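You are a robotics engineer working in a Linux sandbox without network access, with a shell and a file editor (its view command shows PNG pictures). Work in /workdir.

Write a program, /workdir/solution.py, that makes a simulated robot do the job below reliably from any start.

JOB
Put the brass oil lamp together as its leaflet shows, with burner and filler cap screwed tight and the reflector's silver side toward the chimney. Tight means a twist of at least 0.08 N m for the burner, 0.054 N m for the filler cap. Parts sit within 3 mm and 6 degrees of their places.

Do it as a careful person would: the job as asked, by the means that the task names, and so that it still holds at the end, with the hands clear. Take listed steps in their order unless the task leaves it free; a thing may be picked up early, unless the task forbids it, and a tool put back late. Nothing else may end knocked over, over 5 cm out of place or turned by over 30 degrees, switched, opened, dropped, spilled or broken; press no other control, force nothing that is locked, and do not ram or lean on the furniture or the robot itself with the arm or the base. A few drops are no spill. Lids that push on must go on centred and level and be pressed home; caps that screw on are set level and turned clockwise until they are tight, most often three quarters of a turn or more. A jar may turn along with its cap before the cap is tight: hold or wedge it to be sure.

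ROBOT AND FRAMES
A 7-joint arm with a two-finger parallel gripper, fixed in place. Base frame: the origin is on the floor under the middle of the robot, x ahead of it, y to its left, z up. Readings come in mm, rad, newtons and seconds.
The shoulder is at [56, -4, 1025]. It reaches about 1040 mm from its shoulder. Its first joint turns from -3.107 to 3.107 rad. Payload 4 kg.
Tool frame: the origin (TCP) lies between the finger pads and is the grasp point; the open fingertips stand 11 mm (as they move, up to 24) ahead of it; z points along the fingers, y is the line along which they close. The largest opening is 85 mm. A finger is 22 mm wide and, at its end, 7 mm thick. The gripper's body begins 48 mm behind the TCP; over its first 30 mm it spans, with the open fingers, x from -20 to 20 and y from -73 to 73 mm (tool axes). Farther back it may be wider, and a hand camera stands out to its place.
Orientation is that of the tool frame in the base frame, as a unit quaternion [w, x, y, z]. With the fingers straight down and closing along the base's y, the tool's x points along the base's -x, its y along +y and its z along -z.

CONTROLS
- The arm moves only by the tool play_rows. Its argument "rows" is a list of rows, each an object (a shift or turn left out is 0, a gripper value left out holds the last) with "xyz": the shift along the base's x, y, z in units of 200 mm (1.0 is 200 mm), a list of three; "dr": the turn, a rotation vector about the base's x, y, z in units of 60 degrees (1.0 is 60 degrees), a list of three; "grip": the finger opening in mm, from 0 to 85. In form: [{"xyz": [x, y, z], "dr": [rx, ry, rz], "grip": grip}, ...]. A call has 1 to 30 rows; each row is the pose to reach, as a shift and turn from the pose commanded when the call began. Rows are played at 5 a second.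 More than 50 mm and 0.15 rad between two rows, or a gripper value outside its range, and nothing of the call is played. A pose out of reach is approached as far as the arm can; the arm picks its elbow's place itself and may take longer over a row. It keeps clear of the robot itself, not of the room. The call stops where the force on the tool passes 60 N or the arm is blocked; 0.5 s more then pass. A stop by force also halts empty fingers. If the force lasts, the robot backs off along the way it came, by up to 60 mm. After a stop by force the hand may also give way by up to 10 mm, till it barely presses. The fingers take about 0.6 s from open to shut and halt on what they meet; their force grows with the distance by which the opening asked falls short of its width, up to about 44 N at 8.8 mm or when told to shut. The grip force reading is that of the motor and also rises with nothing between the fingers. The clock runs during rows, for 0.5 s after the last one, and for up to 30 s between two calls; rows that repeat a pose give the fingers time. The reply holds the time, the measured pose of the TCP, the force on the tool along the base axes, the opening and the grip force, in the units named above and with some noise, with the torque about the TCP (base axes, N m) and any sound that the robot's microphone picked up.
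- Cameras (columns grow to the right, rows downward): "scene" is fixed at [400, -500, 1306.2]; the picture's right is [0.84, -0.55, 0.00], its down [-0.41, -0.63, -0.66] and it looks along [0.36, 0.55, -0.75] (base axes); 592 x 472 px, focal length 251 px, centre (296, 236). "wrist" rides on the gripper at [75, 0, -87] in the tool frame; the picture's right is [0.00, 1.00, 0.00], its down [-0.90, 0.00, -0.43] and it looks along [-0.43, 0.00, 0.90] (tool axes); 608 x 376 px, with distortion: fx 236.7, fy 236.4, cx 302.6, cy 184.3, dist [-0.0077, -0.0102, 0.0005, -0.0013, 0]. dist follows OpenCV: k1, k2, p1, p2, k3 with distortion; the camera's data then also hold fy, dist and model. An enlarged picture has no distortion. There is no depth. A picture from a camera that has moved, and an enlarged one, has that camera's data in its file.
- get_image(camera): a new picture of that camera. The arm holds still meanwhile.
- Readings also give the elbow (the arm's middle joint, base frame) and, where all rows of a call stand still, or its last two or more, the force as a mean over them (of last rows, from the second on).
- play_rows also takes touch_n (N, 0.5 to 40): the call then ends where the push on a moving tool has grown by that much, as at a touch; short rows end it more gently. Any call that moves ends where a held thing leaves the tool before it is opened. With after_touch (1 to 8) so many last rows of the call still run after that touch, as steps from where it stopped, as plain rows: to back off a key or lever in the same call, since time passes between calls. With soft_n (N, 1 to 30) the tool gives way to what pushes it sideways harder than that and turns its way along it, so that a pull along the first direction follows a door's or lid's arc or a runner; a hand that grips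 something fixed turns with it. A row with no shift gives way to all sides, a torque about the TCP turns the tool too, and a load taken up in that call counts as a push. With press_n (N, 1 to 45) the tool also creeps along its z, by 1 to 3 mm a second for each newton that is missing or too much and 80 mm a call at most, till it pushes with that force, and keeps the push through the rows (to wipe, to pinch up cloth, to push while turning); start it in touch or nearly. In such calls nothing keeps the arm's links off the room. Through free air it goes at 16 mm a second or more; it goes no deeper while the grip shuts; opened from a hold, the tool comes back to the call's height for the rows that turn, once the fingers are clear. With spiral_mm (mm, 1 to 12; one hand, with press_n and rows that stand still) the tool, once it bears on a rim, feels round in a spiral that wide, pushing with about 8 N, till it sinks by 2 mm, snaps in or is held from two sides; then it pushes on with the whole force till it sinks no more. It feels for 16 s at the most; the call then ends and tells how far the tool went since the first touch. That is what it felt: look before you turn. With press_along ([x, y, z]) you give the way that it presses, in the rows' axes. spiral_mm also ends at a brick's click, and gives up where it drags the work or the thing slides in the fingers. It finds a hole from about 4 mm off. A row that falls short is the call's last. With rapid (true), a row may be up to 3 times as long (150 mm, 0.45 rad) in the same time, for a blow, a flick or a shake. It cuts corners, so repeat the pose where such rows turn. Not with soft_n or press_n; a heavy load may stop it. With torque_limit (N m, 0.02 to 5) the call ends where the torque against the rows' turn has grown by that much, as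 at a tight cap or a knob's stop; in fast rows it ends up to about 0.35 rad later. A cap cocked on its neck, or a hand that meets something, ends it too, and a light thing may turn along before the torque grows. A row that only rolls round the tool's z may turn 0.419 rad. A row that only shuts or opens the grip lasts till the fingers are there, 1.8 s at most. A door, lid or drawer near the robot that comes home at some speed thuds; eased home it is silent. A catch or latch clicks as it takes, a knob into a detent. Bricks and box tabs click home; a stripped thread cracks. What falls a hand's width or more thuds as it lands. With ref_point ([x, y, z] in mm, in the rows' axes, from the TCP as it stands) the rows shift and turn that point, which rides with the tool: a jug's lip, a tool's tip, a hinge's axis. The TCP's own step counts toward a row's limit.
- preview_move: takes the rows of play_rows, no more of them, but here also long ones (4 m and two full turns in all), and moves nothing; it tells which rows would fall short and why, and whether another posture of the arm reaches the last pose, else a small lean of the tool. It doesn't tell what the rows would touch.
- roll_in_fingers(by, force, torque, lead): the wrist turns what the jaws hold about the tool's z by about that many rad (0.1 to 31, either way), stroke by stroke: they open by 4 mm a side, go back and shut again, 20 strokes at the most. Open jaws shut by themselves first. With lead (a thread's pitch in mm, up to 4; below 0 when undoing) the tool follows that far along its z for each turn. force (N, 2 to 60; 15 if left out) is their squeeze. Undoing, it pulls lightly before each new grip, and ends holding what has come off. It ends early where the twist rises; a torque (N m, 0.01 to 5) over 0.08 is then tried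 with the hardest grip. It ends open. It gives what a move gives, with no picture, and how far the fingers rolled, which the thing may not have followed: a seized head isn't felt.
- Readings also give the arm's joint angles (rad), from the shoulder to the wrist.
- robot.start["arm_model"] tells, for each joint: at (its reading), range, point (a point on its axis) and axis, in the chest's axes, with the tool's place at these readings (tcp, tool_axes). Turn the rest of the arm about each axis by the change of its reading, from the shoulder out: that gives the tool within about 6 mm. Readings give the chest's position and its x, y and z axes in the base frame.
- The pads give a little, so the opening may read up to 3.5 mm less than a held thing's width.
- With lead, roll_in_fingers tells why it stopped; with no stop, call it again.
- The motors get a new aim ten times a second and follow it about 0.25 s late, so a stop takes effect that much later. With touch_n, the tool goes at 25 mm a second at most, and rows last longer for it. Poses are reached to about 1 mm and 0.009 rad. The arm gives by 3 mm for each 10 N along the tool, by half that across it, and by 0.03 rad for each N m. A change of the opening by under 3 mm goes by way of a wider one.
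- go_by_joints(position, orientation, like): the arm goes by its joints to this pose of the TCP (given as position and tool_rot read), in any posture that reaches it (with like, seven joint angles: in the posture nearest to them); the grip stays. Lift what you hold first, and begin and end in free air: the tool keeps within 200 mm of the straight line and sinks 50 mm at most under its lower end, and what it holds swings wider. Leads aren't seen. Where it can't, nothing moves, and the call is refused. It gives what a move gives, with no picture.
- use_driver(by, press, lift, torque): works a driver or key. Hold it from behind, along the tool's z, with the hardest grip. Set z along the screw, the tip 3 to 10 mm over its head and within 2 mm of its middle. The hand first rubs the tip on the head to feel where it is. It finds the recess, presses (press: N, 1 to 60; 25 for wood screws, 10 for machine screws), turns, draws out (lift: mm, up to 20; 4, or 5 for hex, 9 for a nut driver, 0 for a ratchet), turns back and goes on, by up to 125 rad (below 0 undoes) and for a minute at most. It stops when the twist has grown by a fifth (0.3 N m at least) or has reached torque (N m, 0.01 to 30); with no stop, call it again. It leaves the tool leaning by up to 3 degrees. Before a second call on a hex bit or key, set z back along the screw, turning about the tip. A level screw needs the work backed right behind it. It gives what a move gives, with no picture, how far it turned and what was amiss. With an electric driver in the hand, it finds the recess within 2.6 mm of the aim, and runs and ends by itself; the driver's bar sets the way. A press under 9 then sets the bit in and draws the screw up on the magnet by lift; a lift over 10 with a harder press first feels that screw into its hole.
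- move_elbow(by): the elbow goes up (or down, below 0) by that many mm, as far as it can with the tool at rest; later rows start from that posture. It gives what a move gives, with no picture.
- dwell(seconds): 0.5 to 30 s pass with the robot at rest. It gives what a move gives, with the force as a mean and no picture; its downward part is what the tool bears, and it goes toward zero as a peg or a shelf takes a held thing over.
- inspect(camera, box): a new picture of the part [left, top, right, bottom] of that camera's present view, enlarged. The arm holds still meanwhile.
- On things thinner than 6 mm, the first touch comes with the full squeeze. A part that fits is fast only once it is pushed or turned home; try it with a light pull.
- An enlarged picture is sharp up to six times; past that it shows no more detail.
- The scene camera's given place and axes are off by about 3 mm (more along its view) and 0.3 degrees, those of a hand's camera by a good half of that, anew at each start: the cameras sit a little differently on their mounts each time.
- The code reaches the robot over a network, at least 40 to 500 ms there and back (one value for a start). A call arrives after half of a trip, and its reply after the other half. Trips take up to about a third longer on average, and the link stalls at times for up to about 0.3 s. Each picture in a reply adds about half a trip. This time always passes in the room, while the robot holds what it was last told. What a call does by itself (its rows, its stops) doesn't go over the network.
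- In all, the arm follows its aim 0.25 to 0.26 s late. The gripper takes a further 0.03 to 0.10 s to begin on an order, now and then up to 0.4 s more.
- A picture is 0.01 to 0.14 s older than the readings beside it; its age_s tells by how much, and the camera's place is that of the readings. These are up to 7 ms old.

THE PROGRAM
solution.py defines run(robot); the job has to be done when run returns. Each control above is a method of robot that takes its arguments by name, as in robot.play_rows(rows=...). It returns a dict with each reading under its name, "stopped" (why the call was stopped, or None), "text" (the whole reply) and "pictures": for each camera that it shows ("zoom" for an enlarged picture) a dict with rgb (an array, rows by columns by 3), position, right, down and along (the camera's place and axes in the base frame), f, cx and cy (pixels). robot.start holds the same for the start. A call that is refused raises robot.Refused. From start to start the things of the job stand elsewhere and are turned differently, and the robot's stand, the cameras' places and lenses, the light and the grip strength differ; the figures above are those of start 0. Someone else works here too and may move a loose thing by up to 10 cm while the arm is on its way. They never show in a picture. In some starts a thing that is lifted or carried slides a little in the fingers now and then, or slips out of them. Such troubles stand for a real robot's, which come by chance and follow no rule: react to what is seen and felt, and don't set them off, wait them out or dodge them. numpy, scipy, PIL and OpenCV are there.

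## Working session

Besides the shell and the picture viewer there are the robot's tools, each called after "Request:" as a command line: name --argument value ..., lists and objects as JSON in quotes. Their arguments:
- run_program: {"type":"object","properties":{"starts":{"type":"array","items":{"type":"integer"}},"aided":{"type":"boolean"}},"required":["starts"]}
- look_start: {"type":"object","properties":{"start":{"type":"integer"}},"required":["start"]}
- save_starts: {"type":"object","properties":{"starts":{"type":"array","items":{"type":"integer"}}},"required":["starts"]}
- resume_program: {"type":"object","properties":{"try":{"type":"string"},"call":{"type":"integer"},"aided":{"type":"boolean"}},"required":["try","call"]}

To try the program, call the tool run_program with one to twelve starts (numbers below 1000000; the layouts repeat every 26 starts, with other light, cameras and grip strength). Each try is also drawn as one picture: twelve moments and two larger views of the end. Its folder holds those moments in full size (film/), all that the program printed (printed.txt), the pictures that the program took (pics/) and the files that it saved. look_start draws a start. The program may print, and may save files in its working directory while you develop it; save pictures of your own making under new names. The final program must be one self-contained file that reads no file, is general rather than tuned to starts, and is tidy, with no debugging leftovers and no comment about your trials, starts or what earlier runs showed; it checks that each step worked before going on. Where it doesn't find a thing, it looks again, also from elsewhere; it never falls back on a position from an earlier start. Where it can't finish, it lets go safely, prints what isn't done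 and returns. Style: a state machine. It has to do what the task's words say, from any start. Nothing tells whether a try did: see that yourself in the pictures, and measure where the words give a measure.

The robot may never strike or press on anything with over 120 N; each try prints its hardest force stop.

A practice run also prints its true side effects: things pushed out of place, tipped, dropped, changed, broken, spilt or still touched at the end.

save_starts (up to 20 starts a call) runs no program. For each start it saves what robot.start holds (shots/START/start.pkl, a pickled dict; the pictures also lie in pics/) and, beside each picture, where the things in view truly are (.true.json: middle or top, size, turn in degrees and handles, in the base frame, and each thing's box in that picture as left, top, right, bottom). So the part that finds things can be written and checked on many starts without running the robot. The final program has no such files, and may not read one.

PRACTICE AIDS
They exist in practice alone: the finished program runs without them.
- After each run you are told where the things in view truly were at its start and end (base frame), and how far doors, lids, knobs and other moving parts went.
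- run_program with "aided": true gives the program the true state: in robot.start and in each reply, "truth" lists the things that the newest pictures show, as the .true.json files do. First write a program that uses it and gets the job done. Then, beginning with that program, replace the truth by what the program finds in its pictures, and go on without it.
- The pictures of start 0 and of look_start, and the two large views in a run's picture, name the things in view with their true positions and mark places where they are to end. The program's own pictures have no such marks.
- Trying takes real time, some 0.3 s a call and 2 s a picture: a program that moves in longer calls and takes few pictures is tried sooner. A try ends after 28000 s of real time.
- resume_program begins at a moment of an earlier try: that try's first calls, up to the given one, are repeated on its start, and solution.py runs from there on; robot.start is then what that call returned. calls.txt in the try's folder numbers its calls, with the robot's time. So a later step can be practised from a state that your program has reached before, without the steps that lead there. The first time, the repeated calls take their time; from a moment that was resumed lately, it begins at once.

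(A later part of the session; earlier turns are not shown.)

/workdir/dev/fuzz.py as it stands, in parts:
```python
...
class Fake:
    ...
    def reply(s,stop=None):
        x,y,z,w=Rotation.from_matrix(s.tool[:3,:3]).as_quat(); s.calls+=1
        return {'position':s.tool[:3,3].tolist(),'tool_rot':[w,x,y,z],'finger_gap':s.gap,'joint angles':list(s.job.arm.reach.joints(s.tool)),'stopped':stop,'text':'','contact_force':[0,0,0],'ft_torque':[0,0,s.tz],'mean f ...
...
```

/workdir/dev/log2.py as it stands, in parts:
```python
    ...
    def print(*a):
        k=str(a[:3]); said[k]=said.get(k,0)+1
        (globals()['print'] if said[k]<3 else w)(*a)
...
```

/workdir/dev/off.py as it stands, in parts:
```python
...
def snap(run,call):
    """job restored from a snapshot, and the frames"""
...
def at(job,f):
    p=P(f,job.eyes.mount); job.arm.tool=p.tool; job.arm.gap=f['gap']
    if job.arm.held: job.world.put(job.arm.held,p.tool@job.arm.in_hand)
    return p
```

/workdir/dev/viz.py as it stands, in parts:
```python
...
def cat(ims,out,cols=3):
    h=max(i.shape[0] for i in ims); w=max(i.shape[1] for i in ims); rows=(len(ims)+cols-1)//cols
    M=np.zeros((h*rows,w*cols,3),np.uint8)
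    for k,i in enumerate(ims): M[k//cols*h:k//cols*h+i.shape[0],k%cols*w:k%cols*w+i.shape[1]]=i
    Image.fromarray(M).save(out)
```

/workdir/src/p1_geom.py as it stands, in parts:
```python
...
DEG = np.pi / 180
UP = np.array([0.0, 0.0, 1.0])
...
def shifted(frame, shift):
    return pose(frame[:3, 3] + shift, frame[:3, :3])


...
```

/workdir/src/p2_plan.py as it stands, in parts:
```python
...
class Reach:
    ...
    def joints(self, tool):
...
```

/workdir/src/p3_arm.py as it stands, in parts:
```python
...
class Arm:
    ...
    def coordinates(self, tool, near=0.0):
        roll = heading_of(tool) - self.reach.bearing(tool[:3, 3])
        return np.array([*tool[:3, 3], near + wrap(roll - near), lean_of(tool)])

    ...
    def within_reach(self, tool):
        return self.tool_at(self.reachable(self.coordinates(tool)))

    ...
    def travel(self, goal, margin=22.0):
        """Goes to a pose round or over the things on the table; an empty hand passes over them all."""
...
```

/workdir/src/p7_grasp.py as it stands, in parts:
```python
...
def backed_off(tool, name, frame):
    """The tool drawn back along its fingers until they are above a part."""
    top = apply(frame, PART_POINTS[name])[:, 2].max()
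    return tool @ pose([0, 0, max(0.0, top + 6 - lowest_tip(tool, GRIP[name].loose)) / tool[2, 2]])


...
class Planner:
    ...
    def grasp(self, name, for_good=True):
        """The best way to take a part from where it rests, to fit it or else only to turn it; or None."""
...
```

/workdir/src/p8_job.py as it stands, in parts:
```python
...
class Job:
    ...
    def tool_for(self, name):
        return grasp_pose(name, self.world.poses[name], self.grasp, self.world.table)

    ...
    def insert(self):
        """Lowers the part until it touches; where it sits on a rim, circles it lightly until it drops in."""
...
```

Request:
run_program --starts '[0,5,9,13,16,19,21,24]' --aided true

```text
start 0: the program ran to its end; ended at 628 s after 323 calls; force stops 0; side effects: none; picture: runs/034_start0/film.png
truly, at the start (base frame, mm): lamp base middle [659.0, -172.0, 777.0], turned -73.0 degrees; round wick middle [630.0, 26.0, 767.0], turned -94.0 degrees; flame dome middle [583.0, -472.0, 757.0], turned 56.0 degrees; round reflector middle [680.0, 23.0, 803.0], turned -94.0 degrees; glass chimney middle [641.0, -304.0, 822.0], turned -102.0 degrees; filler cap middle [661.0, -370.0, 747.0], turned -9.0 degrees; burner middle [565.0, 30.0, 775.0], turned -94.0 degrees; lamp parts block middle [625.0, 27.0, 751.0], turned -94.0 degrees
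truly, at the end (base frame, mm): lamp base middle [659.0, -172.0, 777.0], turned -73.0 degrees; round wick middle [631.0, 28.0, 767.0], turned -99.0 degrees; flame dome middle [606.0, -321.0, 757.0], turned 81.0 degrees; round reflector middle [681.0, 24.0, 803.0], turned -93.0 degrees; glass chimney middle [645.0, -303.0, 822.0], turned -105.0 degrees; filler cap middle [662.0, -368.0, 747.0], turned 12.0 degrees; burner middle [564.0, 32.0, 775.0], turned -108.0 degrees
truly, parts that move: brown mailer left inner wall turns from 90 (shut) to 0 (open) degrees: -0 at the start, -0 to -0 on the way, -0 at the end; brown mailer left wall top turns from 90 (shut) to 0 (open) degrees: -0 at the start, -0 to -0 on the way, -0 at the end; brown mailer left outer wall turns from 90 (shut) to 0 (open) degrees: -0 at the start, -0 to -0 on the way, -0 at the end; brown mailer left back ear turns from 90 (shut) to 0 (open) degrees: 0 at the start, 0 to 0 on the way, 0 at the end; brown mailer left front ear turns from 90 (shut) to 0 (open) degrees: -0 at the start, -0 to -0 on the way, -0 at the end; brown mailer left lid wing turns from 90 (shut) to 0 (open) degrees: 0 at the start, 0 to 0 on the way, 0 at the end; brown mailer back wall turns from 90 (shut) to 0 (open) degrees: -0 at the start, -0 to -0 on the way, -0 at the end; brown mailer front wall turns from 90 (shut) to 0 (open) degrees: 0 at the start, 0 to 0 on the way, 0 at the end
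DROP wick 90 from [630.  27. 744.] now [630.0, 27.0, 767.0] tilt 0 yaw -103.0
DROP wick 67 from [630.  28. 744.] now [630.0, 26.0, 767.0] tilt 0 yaw -96.0
DROP wick 60 from [630.  26. 744.] now [630.0, 27.0, 767.0] tilt 0 yaw -100.0
DROP reflector 64 from [685.  23. 745.] now [680.0, 24.0, 803.0] tilt 2 yaw -93.0
DROP reflector 60 from [685.  24. 745.] now [681.0, 24.0, 803.0] tilt 2 yaw -93.0
DROP reflector 86 from [686.  24. 745.] now [681.0, 24.0, 803.0] tilt 2 yaw -93.0
DROP burner 57 from [567.  30. 753.] now [565.0, 30.0, 775.0] tilt 0 yaw -97.0
DROP burner 66 from [565.  29. 753.] now [565.0, 30.0, 775.0] tilt 0 yaw -104.0
DROP burner 73 from [565.  30. 753.] now [564.0, 32.0, 775.0] tilt 0 yaw -108.0
DROP cap 63 from [ 661. -370.  740.] now [663.0, -369.0, 747.0] tilt 0 yaw -4.0
DROP cap 79 from [ 663. -369.  740.] now [662.0, -368.0, 747.0] tilt 0 yaw 12.0
DROP dome 86 from [ 581. -471.  740.] now [608.0, -330.0, 757.0] tilt 0 yaw 76.0
DROP dome 71 from [ 607. -330.  740.] now [606.0, -321.0, 757.0] tilt 0 yaw 81.0
DROP chimney 67 from [ 645. -302.  740.] now [645.0, -303.0, 822.0] tilt 0 yaw -105.0
DROP chimney 79 from [ 645. -304.  740.] now [645.0, -303.0, 822.0] tilt 0 yaw -105.0
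real 889 s, cpu 86 calls 323

start 5: the program ran to its end; ended at 493 s after 258 calls; force stops 0; side effects: none; picture: runs/034_start5/film.png
truly, at the start (base frame, mm): lamp base middle [535.0, 57.0, 777.0], turned 126.0 degrees; round wick middle [521.0, 211.0, 767.0], turned -83.0 degrees; flame dome middle [534.0, -190.0, 757.0], turned -2.0 degrees; round reflector middle [571.0, 217.0, 803.0], turned -83.0 degrees; glass chimney middle [648.0, -125.0, 822.0], turned 131.0 degrees; filler cap middle [528.0, -65.0, 747.0], turned -64.0 degrees; burner middle [441.0, -136.0, 762.0], turned 93.0 degrees; lamp parts block middle [516.0, 210.0, 751.0], turned -83.0 degrees; oil lamp leaflet middle [845.0, -11.0, 873.0], turned -101.0 degrees
truly, at the end (base frame, mm): lamp base middle [535.0, 57.0, 777.0], turned 126.0 degrees; round wick middle [536.0, 200.0, 768.0], turned 72.0 degrees; flame dome middle [383.0, -255.0, 757.0], turned -47.0 degrees; round reflector middle [570.0, 216.0, 803.0], turned -83.0 degrees; glass chimney middle [649.0, -125.0, 822.0], turned 126.0 degrees; filler cap middle [525.0, -67.0, 747.0], turned -70.0 degrees; burner middle [419.0, -153.0, 761.0], turned 99.0 degrees; brown mailer left inner wall middle [530.0, -394.0, 741.0], turned to -0.0 degrees (shut 90.0, open 0.0); brown mailer left wall top middle [530.0, -420.0, 741.0], turned to -0.0 degrees (shut 90.0, open 0.0); brown mailer left outer wall middle [530.0, -448.0, 741.0], turned to -0.0 degrees (shut 90.0, open 0.0); brown mailer left front ear middle [461.0, -455.0, 741.0], turned to -0.0 degrees (shut 90.0, open 0.0); painted rose tin middle [640.0, -295.0, 751.0], turned 0.0 degrees; brown mailer left back ear middle [599.0, -455.0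, 741.0], turned to 0.0 degrees (shut 90.0, open 0.0); brown mailer front wall middle [460.0, -550.0, 741.0], turned to 0.0 degrees (shut 90.0, open 0.0); brown mailer middle [530.0, -550.0, 741.0], turned -90.0 degrees; brown mailer left lid wing middle [670.0, -466.0, 741.0], turned to 0.0 degrees (shut 90.0, open 0.0)
truly, parts that move: brown mailer left inner wall turns from 90 (shut) to 0 (open) degrees: -0 at the start, -0 to -0 on the way, -0 at the end; brown mailer left wall top turns from 90 (shut) to 0 (open) degrees: -0 at the start, -0 to -0 on the way, -0 at the end; brown mailer left back ear turns from 90 (shut) to 0 (open) degrees: 0 at the start, 0 to 0 on the way, 0 at the end; brown mailer left outer wall turns from 90 (shut) to 0 (open) degrees: -0 at the start, -0 to -0 on the way, -0 at the end; brown mailer left lid wing turns from 90 (shut) to 0 (open) degrees: 0 at the start, 0 to 0 on the way, 0 at the end; brown mailer left front ear turns from 90 (shut) to 0 (open) degrees: -0 at the start, -0 to -0 on the way, -0 at the end; brown mailer back wall turns from 90 (shut) to 0 (open) degrees: -0 at the start, -0 to -0 on the way, -0 at the end; brown mailer front wall turns from 90 (shut) to 0 (open) degrees: 0 at the start, 0 to 0 on the way, 0 at the end
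DROP wick 65 from [522. 211. 744.] now [521.0, 210.0, 767.0] tilt 0 yaw -72.0
DROP wick 89 from [521. 211. 744.] now [537.0, 197.0, 767.0] tilt 90 yaw 75.0
DROP reflector 67 from [576. 218. 745.] now [572.0, 218.0, 803.0] tilt 1 yaw -84.0
TROUBLE PICK the reflector moved as the hand came down -> LOCATE
DROP reflector 72 from [575. 218. 745.] now [570.0, 218.0, 803.0] tilt 2 yaw -83.0
DROP reflector 61 from [575. 218. 745.] now [570.0, 216.0, 803.0] tilt 2 yaw -83.0
DROP burner 58 from [ 440. -136.  740.] now [419.0, -153.0, 761.0] tilt 60 yaw 99.0
DROP cap 72 from [528. -65. 740.] now [527.0, -65.0, 747.0] tilt 0 yaw -66.0
DROP cap 67 from [527. -65. 740.] now [525.0, -67.0, 747.0] tilt 0 yaw -70.0
DROP dome 77 from [ 533. -190.  740.] now [394.0, -241.0, 757.0] tilt 0 yaw -44.0
DROP dome 68 from [ 393. -241.  740.] now [383.0, -255.0, 757.0] tilt 0 yaw -47.0
DROP chimney 54 from [ 648. -125.  740.] now [649.0, -125.0, 822.0] tilt 0 yaw 129.0
DROP chimney 58 from [ 648. -126.  740.] now [649.0, -125.0, 822.0] tilt 0 yaw 126.0
real 819 s, cpu 92 calls 258

start 9: the program ran to its end; ended at 495 s after 278 calls; force stops 0; side effects: oil lamp burner on the floor; picture: runs/034_start9/film.png
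truly, at the start (base frame, mm): lamp base middle [745.0, -89.0, 777.0], turned -112.0 degrees; round wick middle [664.0, 174.0, 767.0], turned -88.0 degrees; flame dome middle [700.0, 62.0, 757.0], turned -121.0 degrees; round reflector middle [714.0, 176.0, 803.0], turned -88.0 degrees; glass chimney middle [572.0, -108.0, 822.0], turned -2.0 degrees; filler cap middle [593.0, -336.0, 747.0], turned -30.0 degrees; burner middle [565.0, 55.0, 762.0], turned 120.0 degrees; painted rose tin middle [740.0, -345.0, 751.0], turned 0.0 degrees; brown mailer left inner wall middle [630.0, -444.0, 741.0], turned to -0.0 degrees (shut 90.0, open 0.0)
truly, at the end (base frame, mm): lamp base middle [745.0, -89.0, 777.0], turned -112.0 degrees; round wick middle [660.0, 177.0, 768.0], turned -103.0 degrees; flame dome middle [702.0, 47.0, 757.0], turned -122.0 degrees; round reflector middle [663.0, 92.0, 744.0], turned -86.0 degrees; glass chimney middle [573.0, -106.0, 822.0], turned -3.0 degrees; filler cap middle [591.0, -337.0, 747.0], turned -30.0 degrees; brown mailer left inner wall middle [630.0, -444.0, 741.0], turned to -0.0 degrees (shut 90.0, open 0.0); brown mailer left front ear middle [561.0, -505.0, 741.0], turned to -0.0 degrees (shut 90.0, open 0.0); brown mailer left wall top middle [630.0, -470.0, 741.0], turned to -0.0 degrees (shut 90.0, open 0.0); brown mailer left outer wall middle [630.0, -498.0, 741.0], turned to -0.0 degrees (shut 90.0, open 0.0)
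truly, parts that move: brown mailer left inner wall turns from 90 (shut) to 0 (open) degrees: -0 at the start, -0 to -0 on the way, -0 at the end; brown mailer left wall top turns from 90 (shut) to 0 (open) degrees: -0 at the start, -0 to -0 on the way, -0 at the end; brown mailer left outer wall turns from 90 (shut) to 0 (open) degrees: -0 at the start, -0 to -0 on the way, -0 at the end; brown mailer left front ear turns from 90 (shut) to 0 (open) degrees: -0 at the start, -0 to -0 on the way, -0 at the end; brown mailer left back ear turns from 90 (shut) to 0 (open) degrees: 0 at the start, 0 to 0 on the way, 0 at the end; brown mailer left lid wing turns from 90 (shut) to 0 (open) degrees: 0 at the start, 0 to 0 on the way, 0 at the end; brown mailer front wall turns from 90 (shut) to 0 (open) degrees: 0 at the start, 0 to 0 on the way, 0 at the end
DROP wick 65 from [664. 174. 744.] now [664.0, 174.0, 767.0] tilt 0 yaw -94.0
DROP wick 89 from [664. 174. 744.] now [664.0, 174.0, 767.0] tilt 0 yaw -96.0
DROP wick 77 from [664. 174. 744.] now [663.0, 175.0, 767.0] tilt 0 yaw -102.0
DROP reflector 64 from [719. 176. 745.] now [714.0, 176.0, 803.0] tilt 2 yaw -88.0
DROP reflector 88 from [718. 177. 745.] now [698.0, 169.0, 812.0] tilt 19 yaw -87.0
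DROP burner 68 from [565.  55. 740.] now [565.0, 59.0, 762.0] tilt 0 yaw 119.0
DROP burner 91 from [565.  58. 740.] now [596.0, 897.0, 21.0] tilt 60 yaw 50.0
DROP cap 83 from [ 593. -336.  740.] now [593.0, -336.0, 747.0] tilt 0 yaw -30.0
DROP cap 53 from [ 593. -336.  740.] now [591.0, -337.0, 747.0] tilt 0 yaw -30.0
DROP dome 65 from [699.  63. 740.] now [702.0, 46.0, 757.0] tilt 0 yaw -121.0
DROP dome 67 from [700.  45. 740.] now [702.0, 47.0, 757.0] tilt 0 yaw -122.0
DROP chimney 65 from [ 572. -107.  740.] now [572.0, -108.0, 822.0] tilt 0 yaw 3.0
DROP chimney 84 from [ 572. -108.  740.] now [573.0, -106.0, 822.0] tilt 0 yaw -3.0
real 824 s, cpu 88 calls 278

start 13: the program crashed; ended at 261 s after 107 calls; force stops 0; side effects: oil lamp mirror on the floor; picture: runs/034_start13/film.png
truly, at the start (base frame, mm): lamp base middle [582.0, -42.0, 777.0], turned -12.0 degrees; round wick middle [655.0, 107.0, 767.0], turned -76.0 degrees; flame dome middle [699.0, -63.0, 757.0], turned -159.0 degrees; round reflector middle [704.0, 120.0, 803.0], turned -76.0 degrees; glass chimney middle [735.0, -157.0, 822.0], turned 128.0 degrees; filler cap middle [568.0, -162.0, 747.0], turned -89.0 degrees; burner middle [560.0, 165.0, 760.0], turned 32.0 degrees; lamp parts block middle [650.0, 106.0, 751.0], turned -76.0 degrees
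truly, at the end (base frame, mm): lamp base middle [582.0, -42.0, 777.0], turned -12.0 degrees; round wick middle [652.0, 104.0, 768.0], turned -59.0 degrees; flame dome middle [699.0, -63.0, 757.0], turned -159.0 degrees; round reflector middle [347.0, -216.0, 4.0], turned 36.0 degrees; glass chimney middle [735.0, -157.0, 822.0], turned 128.0 degrees; filler cap middle [568.0, -162.0, 747.0], turned -89.0 degrees; burner middle [560.0, 165.0, 760.0], turned 32.0 degrees; lamp parts block middle [650.0, 106.0, 751.0], turned -75.0 degrees; blender middle [910.0, 410.0, 975.0], turned 90.0 degrees; oil lamp leaflet middle [945.0, -33.0, 873.0], turned -91.0 degrees
truly, parts that move: brown mailer left inner wall turns from 90 (shut) to 0 (open) degrees: -0 at the start, -0 to -0 on the way, -0 at the end; brown mailer left wall top turns from 90 (shut) to 0 (open) degrees: -0 at the start, -0 to -0 on the way, -0 at the end; brown mailer left outer wall turns from 90 (shut) to 0 (open) degrees: -0 at the start, -0 to -0 on the way, -0 at the end; brown mailer left back ear turns from 90 (shut) to 0 (open) degrees: 0 at the start, 0 to 0 on the way, 0 at the end; brown mailer left front ear turns from 90 (shut) to 0 (open) degrees: -0 at the start, -0 to -0 on the way, -0 at the end; brown mailer left lid wing turns from 90 (shut) to 0 (open) degrees: 0 at the start, 0 to 0 on the way, 0 at the end
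DROP wick 53 from [655. 107. 744.] now [655.0, 107.0, 767.0] tilt 0 yaw -69.0
DROP wick 81 from [655. 107. 744.] now [655.0, 108.0, 767.0] tilt 0 yaw -69.0
DROP wick 76 from [654. 108. 744.] now [655.0, 107.0, 767.0] tilt 0 yaw -49.0
DROP reflector 63 from [708. 121. 745.] now [347.0, -216.0, 4.0] tilt 90 yaw 36.0
real 578 s, cpu 104 calls 106
Traceback (most recent call last):
  File "solution.py", line 1721, in run
    try: _run(LOG)
         ~~~~^^^^^
  File "solution.py", line 1822, in _run
    state=getattr(job,state.name.lower())()
  File "solution.py", line 1751, in call
    out=fn(self)
  File "solution.py", line 1504, in locate
    self.hover_over(name)
    ~~~~~~~~~~~~~~~^^^^^^
  File "solution.py", line 1466, in hover_over
    self.arm.travel(self.arm.within_reach(shifted(above, 40 * UP)))
    ~~~~~~~~~~~~~~~^^^^^^^^^^^^^^^^^^^^^^^^^^^^^^^^^^^^^^^^^^^^^^^^
  File "solution.py", line 473, in travel
    self.follow(self.leg(a, b, 24 if self.held else 36))
    ~~~~~~~~~~~^^^^^^^^^^^^^^^^^^^^^^^^^^^^^^^^^^^^^^^^^
  File "solution.py", line 355, in follow
    stop = self.play(steps + steps[-1:])
  File "solution.py", line 330, in play
    reply = self.note(self.robot.play_rows(rows=rows, **options))
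                      ~~~~~~~~~~~~~~~~~~~~^^^^^^^^^^^^^^^^^^^^^^
  File "solution.py", line 1700, in call
    r=fn(**kw); s.n+=1
Refused: row 1 steps farther than a row can; nothing moved

start 16: the program ran to its end; ended at 461 s after 254 calls; force stops 0; side effects: oil lamp mirror on the floor; picture: runs/034_start16/film.png
truly, at the start (base frame, mm): lamp base middle [683.0, 105.0, 777.0], turned -175.0 degrees; round wick middle [511.0, 179.0, 767.0], turned -87.0 degrees; flame dome middle [535.0, 77.0, 757.0], turned 74.0 degrees; round reflector middle [562.0, 181.0, 803.0], turned -87.0 degrees; glass chimney middle [447.0, -196.0, 822.0], turned 115.0 degrees; filler cap middle [521.0, -359.0, 747.0], turned -87.0 degrees; burner middle [418.0, -65.0, 762.0], turned -48.0 degrees; painted rose tin middle [640.0, -345.0, 751.0], turned 0.0 degrees; brown mailer left inner wall middle [530.0, -444.0, 741.0], turned to -0.0 degrees (shut 90.0, open 0.0); lamp parts block middle [506.0, 179.0, 751.0], turned -87.0 degrees; brown mailer left wall top middle [530.0, -470.0, 741.0], turned to -0.0 degrees (shut 90.0, open 0.0)
truly, at the end (base frame, mm): lamp base middle [683.0, 105.0, 777.0], turned -175.0 degrees; round wick middle [513.0, 177.0, 768.0], turned -103.0 degrees; flame dome middle [534.0, 74.0, 757.0], turned 65.0 degrees; glass chimney middle [446.0, -196.0, 822.0], turned 106.0 degrees; filler cap middle [518.0, -362.0, 747.0], turned -83.0 degrees; burner middle [401.0, -82.0, 761.0], turned -48.0 degrees; brown mailer left inner wall middle [530.0, -444.0, 741.0], turned to -0.0 degrees (shut 90.0, open 0.0); painted rose tin middle [640.0, -345.0, 751.0], turned 0.0 degrees; brown mailer left wall top middle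 [530.0, -470.0, 741.0], turned to -0.0 degrees (shut 90.0, open 0.0); brown mailer left outer wall middle [530.0, -498.0, 741.0], turned to -0.0 degrees (shut 90.0, open 0.0); brown mailer left front ear middle [461.0, -505.0, 741.0], turned to -0.0 degrees (shut 90.0, open 0.0); brown mailer left back ear middle [599.0, -505.0, 741.0], turned to 0.0 degrees (shut 90.0, open 0.0)
truly, parts that move: brown mailer left inner wall turns from 90 (shut) to 0 (open) degrees: -0 at the start, -0 to -0 on the way, -0 at the end; brown mailer left wall top turns from 90 (shut) to 0 (open) degrees: -0 at the start, -0 to -0 on the way, -0 at the end; brown mailer left back ear turns from 90 (shut) to 0 (open) degrees: 0 at the start, 0 to 0 on the way, 0 at the end; brown mailer left outer wall turns from 90 (shut) to 0 (open) degrees: -0 at the start, -0 to -0 on the way, -0 at the end; brown mailer left lid wing turns from 90 (shut) to 0 (open) degrees: 0 at the start, 0 to 0 on the way, 0 at the end; brown mailer left front ear turns from 90 (shut) to 0 (open) degrees: -0 at the start, -0 to -0 on the way, -0 at the end; brown mailer front wall turns from 90 (shut) to 0 (open) degrees: 0 at the start, 0 to 0 on the way, 0 at the end; brown mailer back wall turns from 90 (shut) to 0 (open) degrees: -0 at the start, -0 to -0 on the way, -0 at the end
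DROP wick 60 from [511. 179. 744.] now [510.0, 180.0, 767.0] tilt 0 yaw -92.0
DROP wick 66 from [510. 180. 744.] now [510.0, 179.0, 767.0] tilt 0 yaw -104.0
DROP wick 60 from [510. 179. 744.] now [510.0, 179.0, 767.0] tilt 0 yaw -104.0
DROP reflector 79 from [566. 182. 745.] now [736.0, 1135.0, 4.0] tilt 90 yaw 21.0
DROP burner 64 from [418. -65. 740.] now [420.0, -60.0, 762.0] tilt 0 yaw -52.0
DROP burner 77 from [420. -61. 740.] now [401.0, -82.0, 761.0] tilt 60 yaw -48.0
DROP cap 89 from [ 521. -360.  740.] now [518.0, -362.0, 747.0] tilt 0 yaw -72.0
DROP cap 83 from [ 518. -362.  740.] now [518.0, -362.0, 747.0] tilt 0 yaw -83.0
DROP dome 75 from [534.  76. 740.] now [534.0, 75.0, 757.0] tilt 0 yaw 69.0
DROP dome 86 from [533.  75. 740.] now [534.0, 74.0, 757.0] tilt 0 yaw 65.0
DROP chimney 87 from [ 447. -197.  740.] now [448.0, -196.0, 822.0] tilt 0 yaw 110.0
DROP chimney 92 from [ 448. -196.  740.] now [446.0, -196.0, 822.0] tilt 0 yaw 106.0
real 692 s, cpu 83 calls 254

start 19: the program ran to its end; ended at 453 s after 221 calls; force stops 0; side effects: none; picture: runs/034_start19/film.png
truly, at the start (base frame, mm): lamp base middle [517.0, -134.0, 777.0], turned 178.0 degrees; round wick middle [538.0, 72.0, 767.0], turned -97.0 degrees; flame dome middle [541.0, -24.0, 757.0], turned 143.0 degrees; round reflector middle [588.0, 66.0, 803.0], turned -97.0 degrees; glass chimney middle [647.0, -201.0, 822.0], turned -68.0 degrees; filler cap middle [512.0, -387.0, 747.0], turned 93.0 degrees; burner middle [686.0, -79.0, 762.0], turned -149.0 degrees; lamp parts block middle [533.0, 72.0, 751.0], turned -97.0 degrees
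truly, at the end (base frame, mm): lamp base middle [517.0, -134.0, 777.0], turned 178.0 degrees; round wick middle [524.0, 56.0, 767.0], turned -37.0 degrees; flame dome middle [612.0, -51.0, 757.0], turned 146.0 degrees; round reflector middle [504.0, 56.0, 775.0], turned -105.0 degrees; glass chimney middle [645.0, -202.0, 822.0], turned -59.0 degrees; filler cap middle [511.0, -386.0, 747.0], turned 102.0 degrees; burner middle [672.0, -52.0, 761.0], turned -150.0 degrees; painted rose tin middle [640.0, -445.0, 751.0], turned 0.0 degrees; brown mailer left inner wall middle [530.0, -544.0, 741.0], turned to -0.0 degrees (shut 90.0, open 0.0); brown mailer left wall top middle [530.0, -570.0, 741.0], turned to -0.0 degrees (shut 90.0, open 0.0)
truly, parts that move: blender speed dial turns from 0 (shut) to 120 (open) degrees: 0 at the start, 0 to 0 on the way, 0 at the end; brown mailer left inner wall turns from 90 (shut) to 0 (open) degrees: -0 at the start, -0 to -0 on the way, -0 at the end; brown mailer left wall top turns from 90 (shut) to 0 (open) degrees: -0 at the start, -0 to -0 on the way, -0 at the end; brown mailer left lid wing turns from 90 (shut) to 0 (open) degrees: 0 at the start, 0 to 0 on the way, 0 at the end; brown mailer left outer wall turns from 90 (shut) to 0 (open) degrees: -0 at the start, -0 to -0 on the way, -0 at the end; brown mailer left front ear turns from 90 (shut) to 0 (open) degrees: -0 at the start, -0 to -0 on the way, -0 at the end
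DROP wick 60 from [538.  72. 744.] now [537.0, 72.0, 767.0] tilt 0 yaw -79.0
DROP wick 84 from [537.  72. 744.] now [538.0, 72.0, 767.0] tilt 0 yaw -74.0
DROP wick 92 from [539.  72. 744.] now [525.0, 57.0, 768.0] tilt 89 yaw -39.0
DROP reflector 67 from [593.  65. 745.] now [504.0, 56.0, 775.0] tilt 98 yaw -105.0
DROP burner 61 from [686. -79. 740.] now [672.0, -52.0, 761.0] tilt 60 yaw -150.0
DROP cap 55 from [ 511. -387.  740.] now [512.0, -386.0, 747.0] tilt 0 yaw 112.0
DROP cap 79 from [ 512. -386.  740.] now [511.0, -386.0, 747.0] tilt 0 yaw 102.0
TROUBLE PICK the dome moved as the hand came down -> LOCATE
TROUBLE LOCATE the dome is not where it was -> SURVEY
skip dome State.SURVEY
DROP chimney 78 from [ 646. -201.  740.] now [646.0, -201.0, 822.0] tilt 0 yaw -65.0
DROP chimney 60 from [ 646. -202.  740.] now [645.0, -202.0, 822.0] tilt 0 yaw -59.0
real 687 s, cpu 85 calls 221

start 21: the program crashed; ended at 378 s after 171 calls; force stops 0; side effects: none; picture: runs/034_start21/film.png
truly, at the start (base frame, mm): lamp base middle [640.0, -193.0, 777.0], turned -4.0 degrees; round wick middle [584.0, -44.0, 767.0], turned -104.0 degrees; flame dome middle [499.0, -370.0, 757.0], turned 136.0 degrees; round reflector middle [633.0, -56.0, 803.0], turned -104.0 degrees; glass chimney middle [517.0, -282.0, 822.0], turned -54.0 degrees; filler cap middle [710.0, -30.0, 747.0], turned -75.0 degrees; burner middle [484.0, -153.0, 762.0], turned -2.0 degrees; lamp parts block middle [580.0, -42.0, 751.0], turned -104.0 degrees
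truly, at the end (base frame, mm): lamp base middle [640.0, -193.0, 777.0], turned -4.0 degrees; flame dome middle [499.0, -370.0, 757.0], turned 136.0 degrees; round reflector middle [610.0, -57.0, 810.0], turned -102.0 degrees; glass chimney middle [517.0, -282.0, 822.0], turned -54.0 degrees; filler cap middle [709.0, -31.0, 747.0], turned -62.0 degrees; burner middle [521.0, -148.0, 761.0], turned 18.0 degrees; lamp parts block middle [578.0, -42.0, 751.0], turned -104.0 degrees; oil lamp leaflet middle [888.0, -185.0, 873.0], turned -77.0 degrees; blender middle [910.0, 310.0, 975.0], turned 90.0 degrees
truly, parts that move: brown mailer left inner wall turns from 90 (shut) to 0 (open) degrees: -0 at the start, -0 to -0 on the way, -0 at the end
DROP wick 84 from [585. -44. 744.] now [584.0, -44.0, 767.0] tilt 0 yaw -119.0
DROP wick 92 from [584. -44. 744.] now [583.0, -43.0, 767.0] tilt 0 yaw -115.0
DROP wick 70 from [584. -43. 744.] now [585.0, -43.0, 767.0] tilt 0 yaw -103.0
DROP reflector 77 from [637. -57. 745.] now [632.0, -55.0, 803.0] tilt 2 yaw -104.0
DROP reflector 93 from [636. -57. 745.] now [610.0, -57.0, 810.0] tilt 25 yaw -102.0
DROP burner 68 from [ 484. -153.  740.] now [521.0, -148.0, 761.0] tilt 60 yaw 18.0
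DROP cap 90 from [709. -31. 740.] now [710.0, -32.0, 747.0] tilt 0 yaw -57.0
DROP cap 58 from [710. -32. 740.] now [709.0, -31.0, 747.0] tilt 0 yaw -62.0
real 766 s, cpu 137 calls 171
Traceback (most recent call last):
  File "solution.py", line 1721, in run
    try: _run(LOG)
         ~~~~^^^^^
  File "solution.py", line 1822, in _run
    state=getattr(job,state.name.lower())()
  File "solution.py", line 1751, in call
    out=fn(self)
  File "solution.py", line 1503, in locate
    name, before = self.part, self.world.poses[self.part]
                              ~~~~~~~~~~~~~~~~^^^^^^^^^^^
KeyError: 'dome'

start 24: the program ran to its end; ended at 454 s after 247 calls; force stops 0; side effects: oil lamp mirror on the floor; picture: runs/034_start24/film.png
truly, at the start (base frame, mm): lamp base middle [642.0, -140.0, 777.0], turned 99.0 degrees; round wick middle [571.0, 102.0, 767.0], turned -88.0 degrees; flame dome middle [637.0, -30.0, 757.0], turned -150.0 degrees; round reflector middle [622.0, 104.0, 803.0], turned -88.0 degrees; glass chimney middle [502.0, -368.0, 822.0], turned 150.0 degrees; filler cap middle [599.0, -298.0, 747.0], turned 70.0 degrees; burner middle [482.0, -228.0, 762.0], turned -154.0 degrees; lamp parts block middle [566.0, 101.0, 751.0], turned -88.0 degrees
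truly, at the end (base frame, mm): lamp base middle [642.0, -140.0, 777.0], turned 99.0 degrees; round wick middle [568.0, 98.0, 768.0], turned -103.0 degrees; flame dome middle [539.0, -34.0, 759.0], turned 53.0 degrees; glass chimney middle [503.0, -369.0, 822.0], turned 150.0 degrees; filler cap middle [661.0, -231.0, 747.0], turned 61.0 degrees; burner middle [496.0, -207.0, 761.0], turned -175.0 degrees; brown mailer left inner wall middle [580.0, -494.0, 741.0], turned to -0.0 degrees (shut 90.0, open 0.0); painted rose tin middle [690.0, -395.0, 751.0], turned 0.0 degrees; brown mailer left wall top middle [580.0, -520.0, 741.0], turned to -0.0 degrees (shut 90.0, open 0.0); brown mailer left front ear middle [511.0, -555.0, 741.0], turned to -0.0 degrees (shut 90.0, open 0.0); brown mailer left outer wall middle [580.0, -548.0, 741.0], turned to -0.0 degrees (shut 90.0, open 0.0)
truly, parts that move: brown mailer left inner wall turns from 90 (shut) to 0 (open) degrees: -0 at the start, -0 to -0 on the way, -0 at the end; brown mailer left wall top turns from 90 (shut) to 0 (open) degrees: -0 at the start, -0 to -0 on the way, -0 at the end; brown mailer left outer wall turns from 90 (shut) to 0 (open) degrees: -0 at the start, -0 to -0 on the way, -0 at the end; brown mailer left front ear turns from 90 (shut) to 0 (open) degrees: -0 at the start, -0 to -0 on the way, -0 at the end; brown mailer left back ear turns from 90 (shut) to 0 (open) degrees: 0 at the start, 0 to 0 on the way, 0 at the end; brown mailer left lid wing turns from 90 (shut) to 0 (open) degrees: 0 at the start, 0 to 0 on the way, 0 at the end; brown mailer front wall turns from 90 (shut) to 0 (open) degrees: 0 at the start, 0 to 0 on the way, 0 at the end; brown mailer back wall turns from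 90 (shut) to 0 (open) degrees: -0 at the start, -0 to -0 on the way, -0 at the end
DROP wick 77 from [571. 102. 744.] now [572.0, 101.0, 767.0] tilt 0 yaw -88.0
DROP wick 90 from [572. 101. 744.] now [571.0, 100.0, 767.0] tilt 0 yaw -113.0
DROP wick 78 from [572. 100. 744.] now [570.0, 101.0, 767.0] tilt 0 yaw -102.0
DROP reflector 71 from [626. 103. 745.] now [622.0, 103.0, 803.0] tilt 2 yaw -87.0
DROP reflector 74 from [626. 103. 745.] now [615.0, 103.0, 803.0] tilt 2 yaw -87.0
DROP reflector 76 from [620. 103. 745.] now [596.0, 306.0, 4.0] tilt 90 yaw 157.0
DROP burner 85 from [ 482. -228.  740.] now [496.0, -207.0, 761.0] tilt 60 yaw -175.0
TROUBLE PICK the cap moved as the hand came down -> LOCATE
TROUBLE LOCATE the cap is not where it was -> SURVEY
skip cap State.SURVEY
DROP dome 68 from [636. -30. 740.] now [539.0, -34.0, 759.0] tilt 120 yaw 53.0
DROP chimney 88 from [ 502. -368.  740.] now [502.0, -369.0, 822.0] tilt 0 yaw 150.0
DROP chimney 70 from [ 502. -369.  740.] now [503.0, -369.0, 822.0] tilt 0 yaw 150.0
real 775 s, cpu 88 calls 247
```

```bash
cd /workdir && cp keep/solution_032.py solution.py && diff -r src keep/src_032; tail -22 runs/034_start13/log.txt | cut -c1-260; grep "find " runs/034_start21/log.txt | cut -c1-120
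```

```text
diff -r src/p3_arm.py keep/src_032/p3_arm.py
134,139c134,139
<     def reachable(self, coordinates):
<         """The same pose, moved toward or away from the shoulder as far as is needed to reach it."""
<         for pull in sorted(range(-190, 200, 10), key=abs):
<             other = coordinates - np.r_[pull * toward(self.reach.bearing(coordinates)), 0, 0]
<             if self.reach.allows(self.tool_at(other), 0.03 if pull else 0):
<                 return other
---
>     def drawn_in(self, coordinates):
>         """The same pose, moved toward the shoulder as far as is needed to reach it."""
>         for pull in range(0, 200, 10):
>             nearer = coordinates - np.r_[pull * toward(self.reach.bearing(coordinates)), 0, 0]
>             if self.reach.allows(self.tool_at(nearer), 0.03 if pull else 0):
>                 return nearer
143c143
<         return self.tool_at(self.reachable(self.coordinates(tool)))
---
>         return self.tool_at(self.drawn_in(self.coordinates(tool)))
154c154
<             yield [start] + [self.reachable(via) for via in vias] + [end]
---
>             yield [start] + [self.drawn_in(via) for via in vias] + [end]
163c163
<             yield [start] + [self.reachable(via) for via in vias] + [end]
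---
>             yield [start] + [self.drawn_in(via) for via in vias] + [end]
diff -r src/p7_grasp.py keep/src_032/p7_grasp.py
90c90
<         cloud, best, merit = hand_points(grip.wide, grip.width + 3), None, -np.inf
---
>         cloud, best, merit = hand_points(grip.wide, grip.width), None, -np.inf
96 dwell {'seconds': 1.5} t238.3 p[703.3, 119.3, 850.7] F[0.3, -0.2, 0.1] Tz-0.04 gap27.6 gf0.1 q[0.4, 1.0, 0.5, 0.9, -0.4, 1.3, -1.3] 
## load None -0.14
97 play_rows {'n': 2, 'g': 0.0, 'd': [0.0, 0.0, 0.0]} t239.9 p[703.5, 119.3, 850.7] F[0.7, 0.1, -1.2] Tz0.0 gap6.1 gf19.1 q[0.4, 1.0, 0.5, 0.9, -0.4, 1.3, -1.3] 
      truth reflector [705.0, 120.0, 803.0] y-75.0 t0
98 play_rows {'n': 5, 'g': 0.0, 'd': [0.0, 0.0, 28.0]} t241.8 p[703.2, 119.5, 878.1] F[0.3, -0.5, -0.7] Tz-0.03 gap6.1 gf18.6 q[0.4, 1.0, 0.5, 0.8, -0.4, 1.4, -1.3] 
      truth reflector [704.0, 120.0, 831.0] y-75.0 t0
99 dwell {'seconds': 1.5} t244.1 p[703.1, 119.7, 878.0] F[-0.1, 0.0, -1.7] Tz-0.03 gap6.1 gf19.0 q[0.4, 1.0, 0.5, 0.8, -0.4, 1.4, -1.3] 
## load reflector 0.75
100 play_rows {'n': 3, 'g': 0.0, 'd': [0.0, 0.0, 34.7]} t245.5 p[701.9, 120.0, 911.3] F[-0.3, -0.1, -0.6] Tz-0.03 gap6.1 gf18.9 q[0.3, 1.0, 0.5, 0.8, -0.4, 1.5, -1.3] 
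      truth reflector [703.0, 120.0, 864.0] y-75.0 t0
101 play_rows {'n': 2, 'g': 12.1, 'd': [0.0, 0.0, 0.0]} t247.1 p[701.8, 120.2, 911.3] F[0.1, 0.2, -0.3] Tz0.01 gap11.9 gf0.1 q[0.3, 1.0, 0.5, 0.8, -0.4, 1.5, -1.3] 
      truth wick [652.0, 104.0, 768.0] y-59.0 t15
      truth reflector [667.0, 212.0, 730.0] y-69.0 t80
102 dwell {'seconds': 3} t250.9 p[701.8, 120.2, 911.2] F[-0.3, 0.5, 0.3] Tz-0.02 gap11.9 gf0.0 q[0.3, 1.0, 0.5, 0.8, -0.4, 1.5, -1.3] ['heard: thud, thud, thud']
      truth reflector [347.0, -216.0, 4.0] y36.0 t90
103 play_rows {'n': 3, 'g': 12.1, 'd': [0.0, 0.0, 50.0]} t252.4 p[701.3, 119.5, 962.1] F[0.2, 0.0, 0.8] Tz-0.01 gap11.9 gf0.1 q[0.3, 0.9, 0.5, 0.7, -0.4, 1.6, -1.3] 
104 inspect {} tNone pNone FNone TzNone gapNone gfNone q[] 
## DROP reflector 63 from [708. 121. 745.] now [347.0, -216.0, 4.0] tilt 90 yaw 36.0
## STATE LOCATE burner @104
105 play_rows {'n': 2, 'g': 72.0, 'd': [0.0, 0.0, 0.0]} t254.6 p[701.3, 119.6, 961.8] F[0.0, -0.5, -0.9] Tz-0.01 gap72.8 gf0.1 q[0.3, 0.9, 0.5, 0.7, -0.4, 1.6, -1.3] 
106 play_rows {'n': 23, 'g': 72.0, 'd': [-102.4, 64.6, 0.0]} t260.0 p[608.1, 163.6, 964.3] F[10.0, -26.6, 1.6] Tz-3.29 gap72.8 gf0.1 q[0.4, 1.1, 0.2, 0.4, -0.1, 2.0, 0.4] 
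## real 578 s, cpu 104 calls 106
## find base True 0.75 [ 640.2 -193.1  740. ] yaw -4 tilt 0 vs truth [ 0.2 -0.1  0. ]
## find block True 0.74 [579.8 -42.1 740. ] yaw 75 tilt 0 vs truth [-0.2 -0.1  0. ]
## find reflector True 0.73 [633.6 -55.4 745. ] yaw -104 tilt 0 vs truth [-1.8  1.2  0.5]
## find burner True 0.87 [ 482.9 -152.2  740. ] yaw -0 tilt 0 vs truth [-1.1  0.8  0.5]
## find cap True 0.87 [709.7 -31.2 740. ] yaw -0 tilt 0 vs truth [-0.3 -1.2  0.5]
## find wick True 0.64 [584.1 -43.2 744. ] yaw -105 tilt 0 vs truth [0.1 0.8 0.5]
## find chimney True 0.68 [ 515.4 -281.1  740. ] yaw -0 tilt 0 vs truth [-1.6  0.9  0.5]
## find dome True 0.46 [ 502.  -370.9  740. ] yaw -0 tilt 0 vs truth [ 3.  -0.9  0. ]
## find base True 0.79 [ 640.5 -193.1  740. ] yaw -4 tilt 0 vs truth [ 0.5 -0.1  0. ]
## find block True 0.83 [579.9 -42.2 740. ] yaw 76 tilt 0 vs truth [-0.1 -0.2  0. ]
## find reflector True 0.79 [637.1 -56.8 745. ] yaw -104 tilt 1 vs truth [0.7 0.1 0.5]
## find burner True 0.90 [ 483.2 -153.4  740. ] yaw -0 tilt 0 vs truth [-0.8 -0.4  0.5]
## find cap True 0.88 [709.5 -30.4 740. ] yaw -0 tilt 0 vs truth [-0.5 -0.4  0.5]
## find wick True 0.75 [584.  -43.5 744. ] yaw -104 tilt 0 vs truth [0.  0.5 0.5]
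## find chimney True 0.75 [ 517.2 -282.2  740. ] yaw -0 tilt 0 vs truth [ 0.2 -0.2  0.5]
## find dome False
```

```bash
cd /workdir && ls runs/034_start13/film; cat > /tmp/a7.py <<'E'
import sys; sys.path.insert(0,'dev')
from off import *
fs,job,w,e=snap('runs/034_start13',104); arm=job.arm
f=fs[-1]; at(job,f); arm.reply=dict(arm.reply); arm.reply['joint angles']=[0.3, 0.9, 0.5, 0.7, -0.4, 1.6, -1.3]
g=job.plan.grasp('burner') ; print(g and np.array(g)/DEG); g=g or job.plan.grasp('burner',False); print(np.array(g)/DEG); job.grasp=g
arm.opening=72
above=backed_off(job.tool_for('burner'),'burner',w.poses['burner']); goal=arm.within_reach(shifted(above,40*UP))
print(arm.coordinates(arm.tool),arm.coordinates(goal))
def follow(tools):
    for t in tools: print(arm.coordinates(t),arm.reach.joints(t))
    print('--')
arm.follow=follow; arm.travel(goal)
E
python /tmp/a7.py; python -c "
from PIL import Image
import glob
f=sorted(glob.glob('/workdir/runs/034_start13/film/*'));print(f[-3:]);print(Image.open('/workdir/runs/034_start13/film.png').size)"
```

```text
00_0s.png
01_18s.png
02_32s.png
03_73s.png
04_85s.png
05_126s.png
06_152s.png
07_169s.png
08_190s.png
09_213s.png
10_240s.png
11_261s.png
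[  0. -32.]
[  0. -32.]
[701.3  119.5  962.1   -1.5   -0.01] [555.46 211.51 862.53   1.28  -0.56]
[700.04 120.29 962.1   -1.48  -0.01] [ 0.18  0.93  0.    0.66 -0.01  1.56 -1.47]
[697.28 122.04 962.1   -1.42  -0.02] [ 0.18  0.92  0.    0.67 -0.02  1.55 -1.41]
[692.36 125.14 962.1   -1.33  -0.04] [ 0.18  0.91  0.    0.69 -0.04  1.55 -1.31]
[687.43 128.25 962.1   -1.24  -0.06] [ 0.18  0.91  0.    0.7  -0.05  1.55 -1.21]
[682.51 131.35 962.1   -1.14  -0.08] [ 0.17  0.91  0.    0.7  -0.07  1.57 -1.11]
[677.59 134.46 962.1   -1.05  -0.1 ] [ 0.18  0.91  0.    0.7  -0.08  1.58 -1.01]
[672.67 137.56 962.1   -0.96  -0.11] [ 0.18  0.92  0.    0.68 -0.09  1.61 -0.91]
[667.75 140.67 962.1   -0.86  -0.13] [ 0.18  0.93  0.    0.67 -0.1   1.64 -0.82]
[662.83 143.77 962.1   -0.77  -0.15] [ 0.18  0.94  0.    0.65 -0.1   1.67 -0.72]
[657.91 146.88 962.1   -0.67  -0.17] [ 0.19  0.95  0.    0.62 -0.1   1.7  -0.63]
[652.99 149.98 962.1   -0.58  -0.19] [ 0.2   0.97  0.    0.6  -0.1   1.74 -0.54]
[648.06 153.09 962.1   -0.49  -0.21] [ 0.21  0.98  0.    0.57 -0.09  1.78 -0.45]
[643.14 156.19 962.1   -0.39  -0.23] [ 0.22  1.    0.    0.53 -0.08  1.82 -0.37]
[638.22 159.29 962.1   -0.3   -0.24] [ 0.24  1.02  0.    0.5  -0.07  1.86 -0.28]
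[633.3  162.4  962.1   -0.21  -0.26] [ 0.25  1.03  0.    0.48 -0.05  1.89 -0.19]
[628.38 165.5  962.1   -0.11  -0.28] [ 0.27  1.05  0.    0.45 -0.03  1.93 -0.1 ]
[623.46 168.61 962.1   -0.02  -0.3 ] [ 0.29  1.06  0.    0.43 -0.01  1.95 -0.02]
[618.54 171.71 962.1    0.08  -0.32] [0.31 1.06 0.   0.42 0.02 1.98 0.07]
[613.62 174.82 962.1    0.17  -0.34] [0.33 1.07 0.   0.42 0.05 1.99 0.16]
[608.69 177.92 962.1    0.26  -0.36] [0.35 1.07 0.   0.43 0.08 1.99 0.24]
[603.77 181.03 962.1    0.36  -0.38] [0.38 1.06 0.   0.45 0.12 1.99 0.33]
[598.85 184.13 962.1    0.45  -0.39] [0.41 1.05 0.   0.49 0.15 1.97 0.41]
[593.93 187.24 962.1    0.54  -0.41] [0.43 1.03 0.   0.53 0.19 1.95 0.49]
[589.01 190.34 962.1    0.64  -0.43] [0.46 1.01 0.   0.58 0.22 1.92 0.56]
[584.09 193.45 962.1    0.73  -0.45] [0.49 0.99 0.   0.64 0.26 1.89 0.63]
[579.17 196.55 962.1    0.83  -0.47] [0.52 0.96 0.   0.7  0.3  1.85 0.7 ]
[574.24 199.66 962.1    0.92  -0.49] [0.55 0.93 0.   0.77 0.33 1.8  0.76]
[569.32 202.76 962.1    1.01  -0.51] [0.58 0.9  0.   0.84 0.37 1.75 0.82]
[564.4  205.86 962.1    1.11  -0.52] [0.61 0.87 0.   0.91 0.4  1.7  0.87]
[559.48 208.97 962.1    1.2   -0.54] [0.64 0.84 0.   0.98 0.44 1.65 0.92]
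[556.72 210.71 962.1    1.25  -0.55] [0.66 0.82 0.   1.03 0.46 1.61 0.94]
[555.46 211.51 962.1    1.28  -0.56] [0.67 0.81 0.   1.05 0.47 1.6  0.95]
--
[555.46 211.51 953.8    1.28  -0.56] [0.67 0.82 0.   1.06 0.47 1.58 0.94]
[555.46 211.51 935.55   1.28  -0.56] [0.67 0.84 0.   1.09 0.47 1.54 0.92]
[555.46 211.51 912.32   1.28  -0.56] [0.67 0.86 0.   1.12 0.47 1.49 0.9 ]
[555.46 211.51 889.08   1.28  -0.56] [0.67 0.88 0.   1.15 0.47 1.44 0.87]
[555.46 211.51 870.83   1.28  -0.56] [0.67 0.91 0.   1.17 0.47 1.41 0.86]
[555.46 211.51 862.53   1.28  -0.56] [0.67 0.92 0.   1.17 0.48 1.39 0.85]
--
['/workdir/runs/034_start13/film/09_213s.png', '/workdir/runs/034_start13/film/10_240s.png', '/workdir/runs/034_start13/film/11_261s.png']
(1280, 1000)
```

View /workdir/runs/034_start13/film.png

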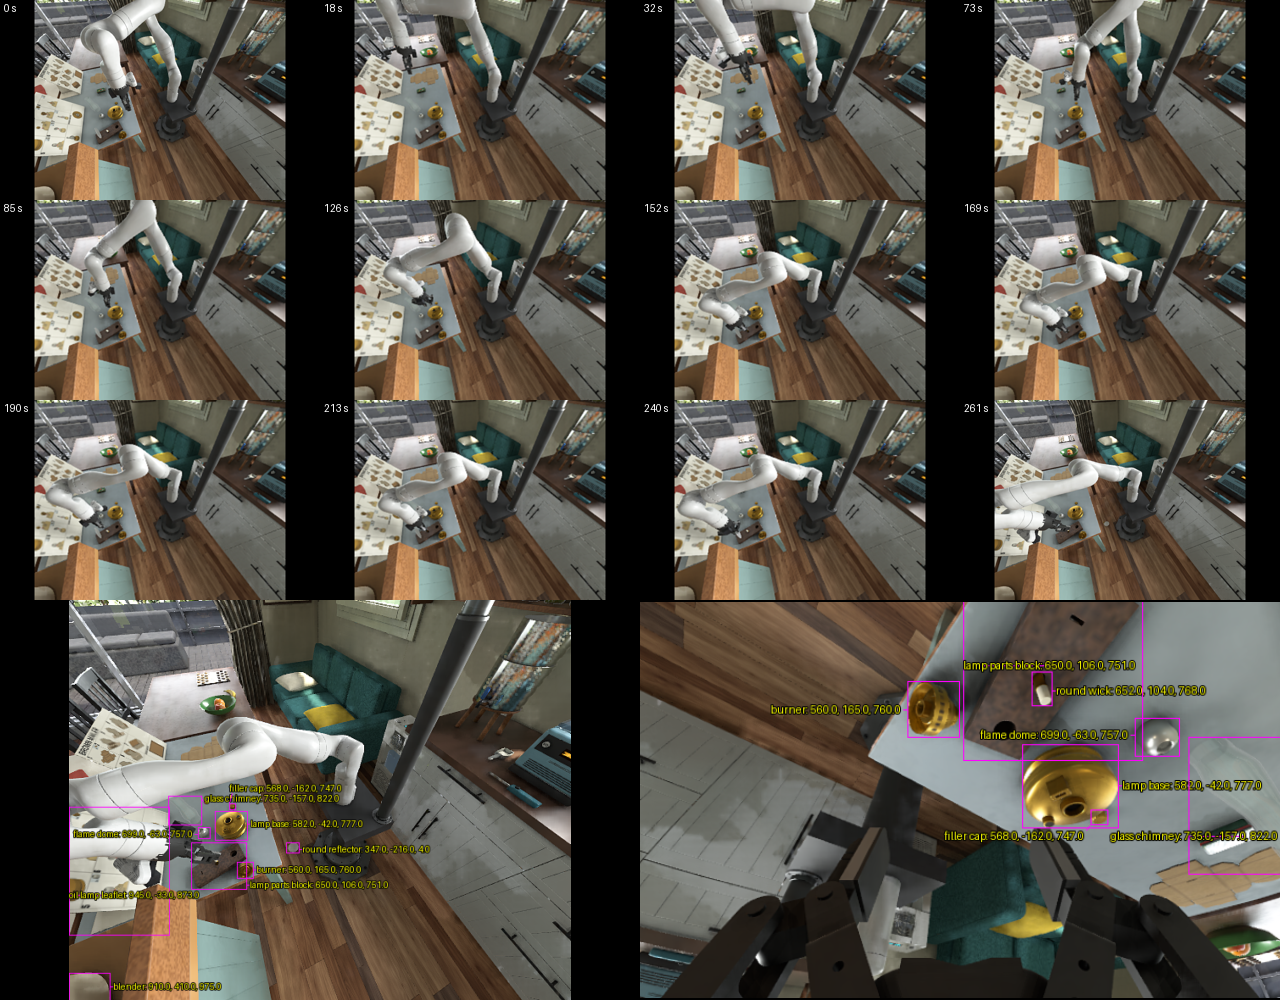

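```bash
cd /workdir && python - <<'E'
import sys; sys.path.insert(0,'dev')
from viz import *
import glob
a=np.array(Image.open('runs/034_start13/film/11_261s.png').convert('RGB'))
ims=[a]
for s in (13,21,5):
    f=glob.glob(f'shots/{s}/pics/*scene.png')[0]; ims.append(np.array(Image.open(f).convert('RGB')))
ims=[cv2.resize(i,None,fx=700/i.shape[1],fy=700/i.shape[1],interpolation=cv2.INTER_CUBIC) for i in ims]
cat(ims,'/tmp/m.png',2)
E
grep -h "F\[" runs/0{26,27,33,34}_*/log.txt | wc -l; python - <<'E'
import re,glob,numpy as np
for f in sorted(glob.glob('/workdir/runs/0[23]*/log.txt')):
    st=''
    for l in open(f):
        if l.startswith('## STATE'): st=l.strip()
        m=re.search(r"^(\d+) play_rows (\{.*?\}) t[\d.]+ p\[(.*?)\] F\[(.*?)\] Tz(\S+)",l)
        if m and 'touch_n' not in m[2] and 'press_n' not in m[2]:
            F=np.array(eval(m[4])); p=eval(m[3])
            if (np.linalg.norm(F)>6 or abs(float(m[5]))>.5) and p[2]>900 and 'INSERT' not in st and 'RELEASE' not in st: print(f.split('/')[-2],m[1],st[9:],p,F,m[5])
E
```

```text
10190
034_start13 106 LOCATE burner @104 (608.1, 163.6, 964.3) [ 10.  -26.6   1.6] -3.29
```

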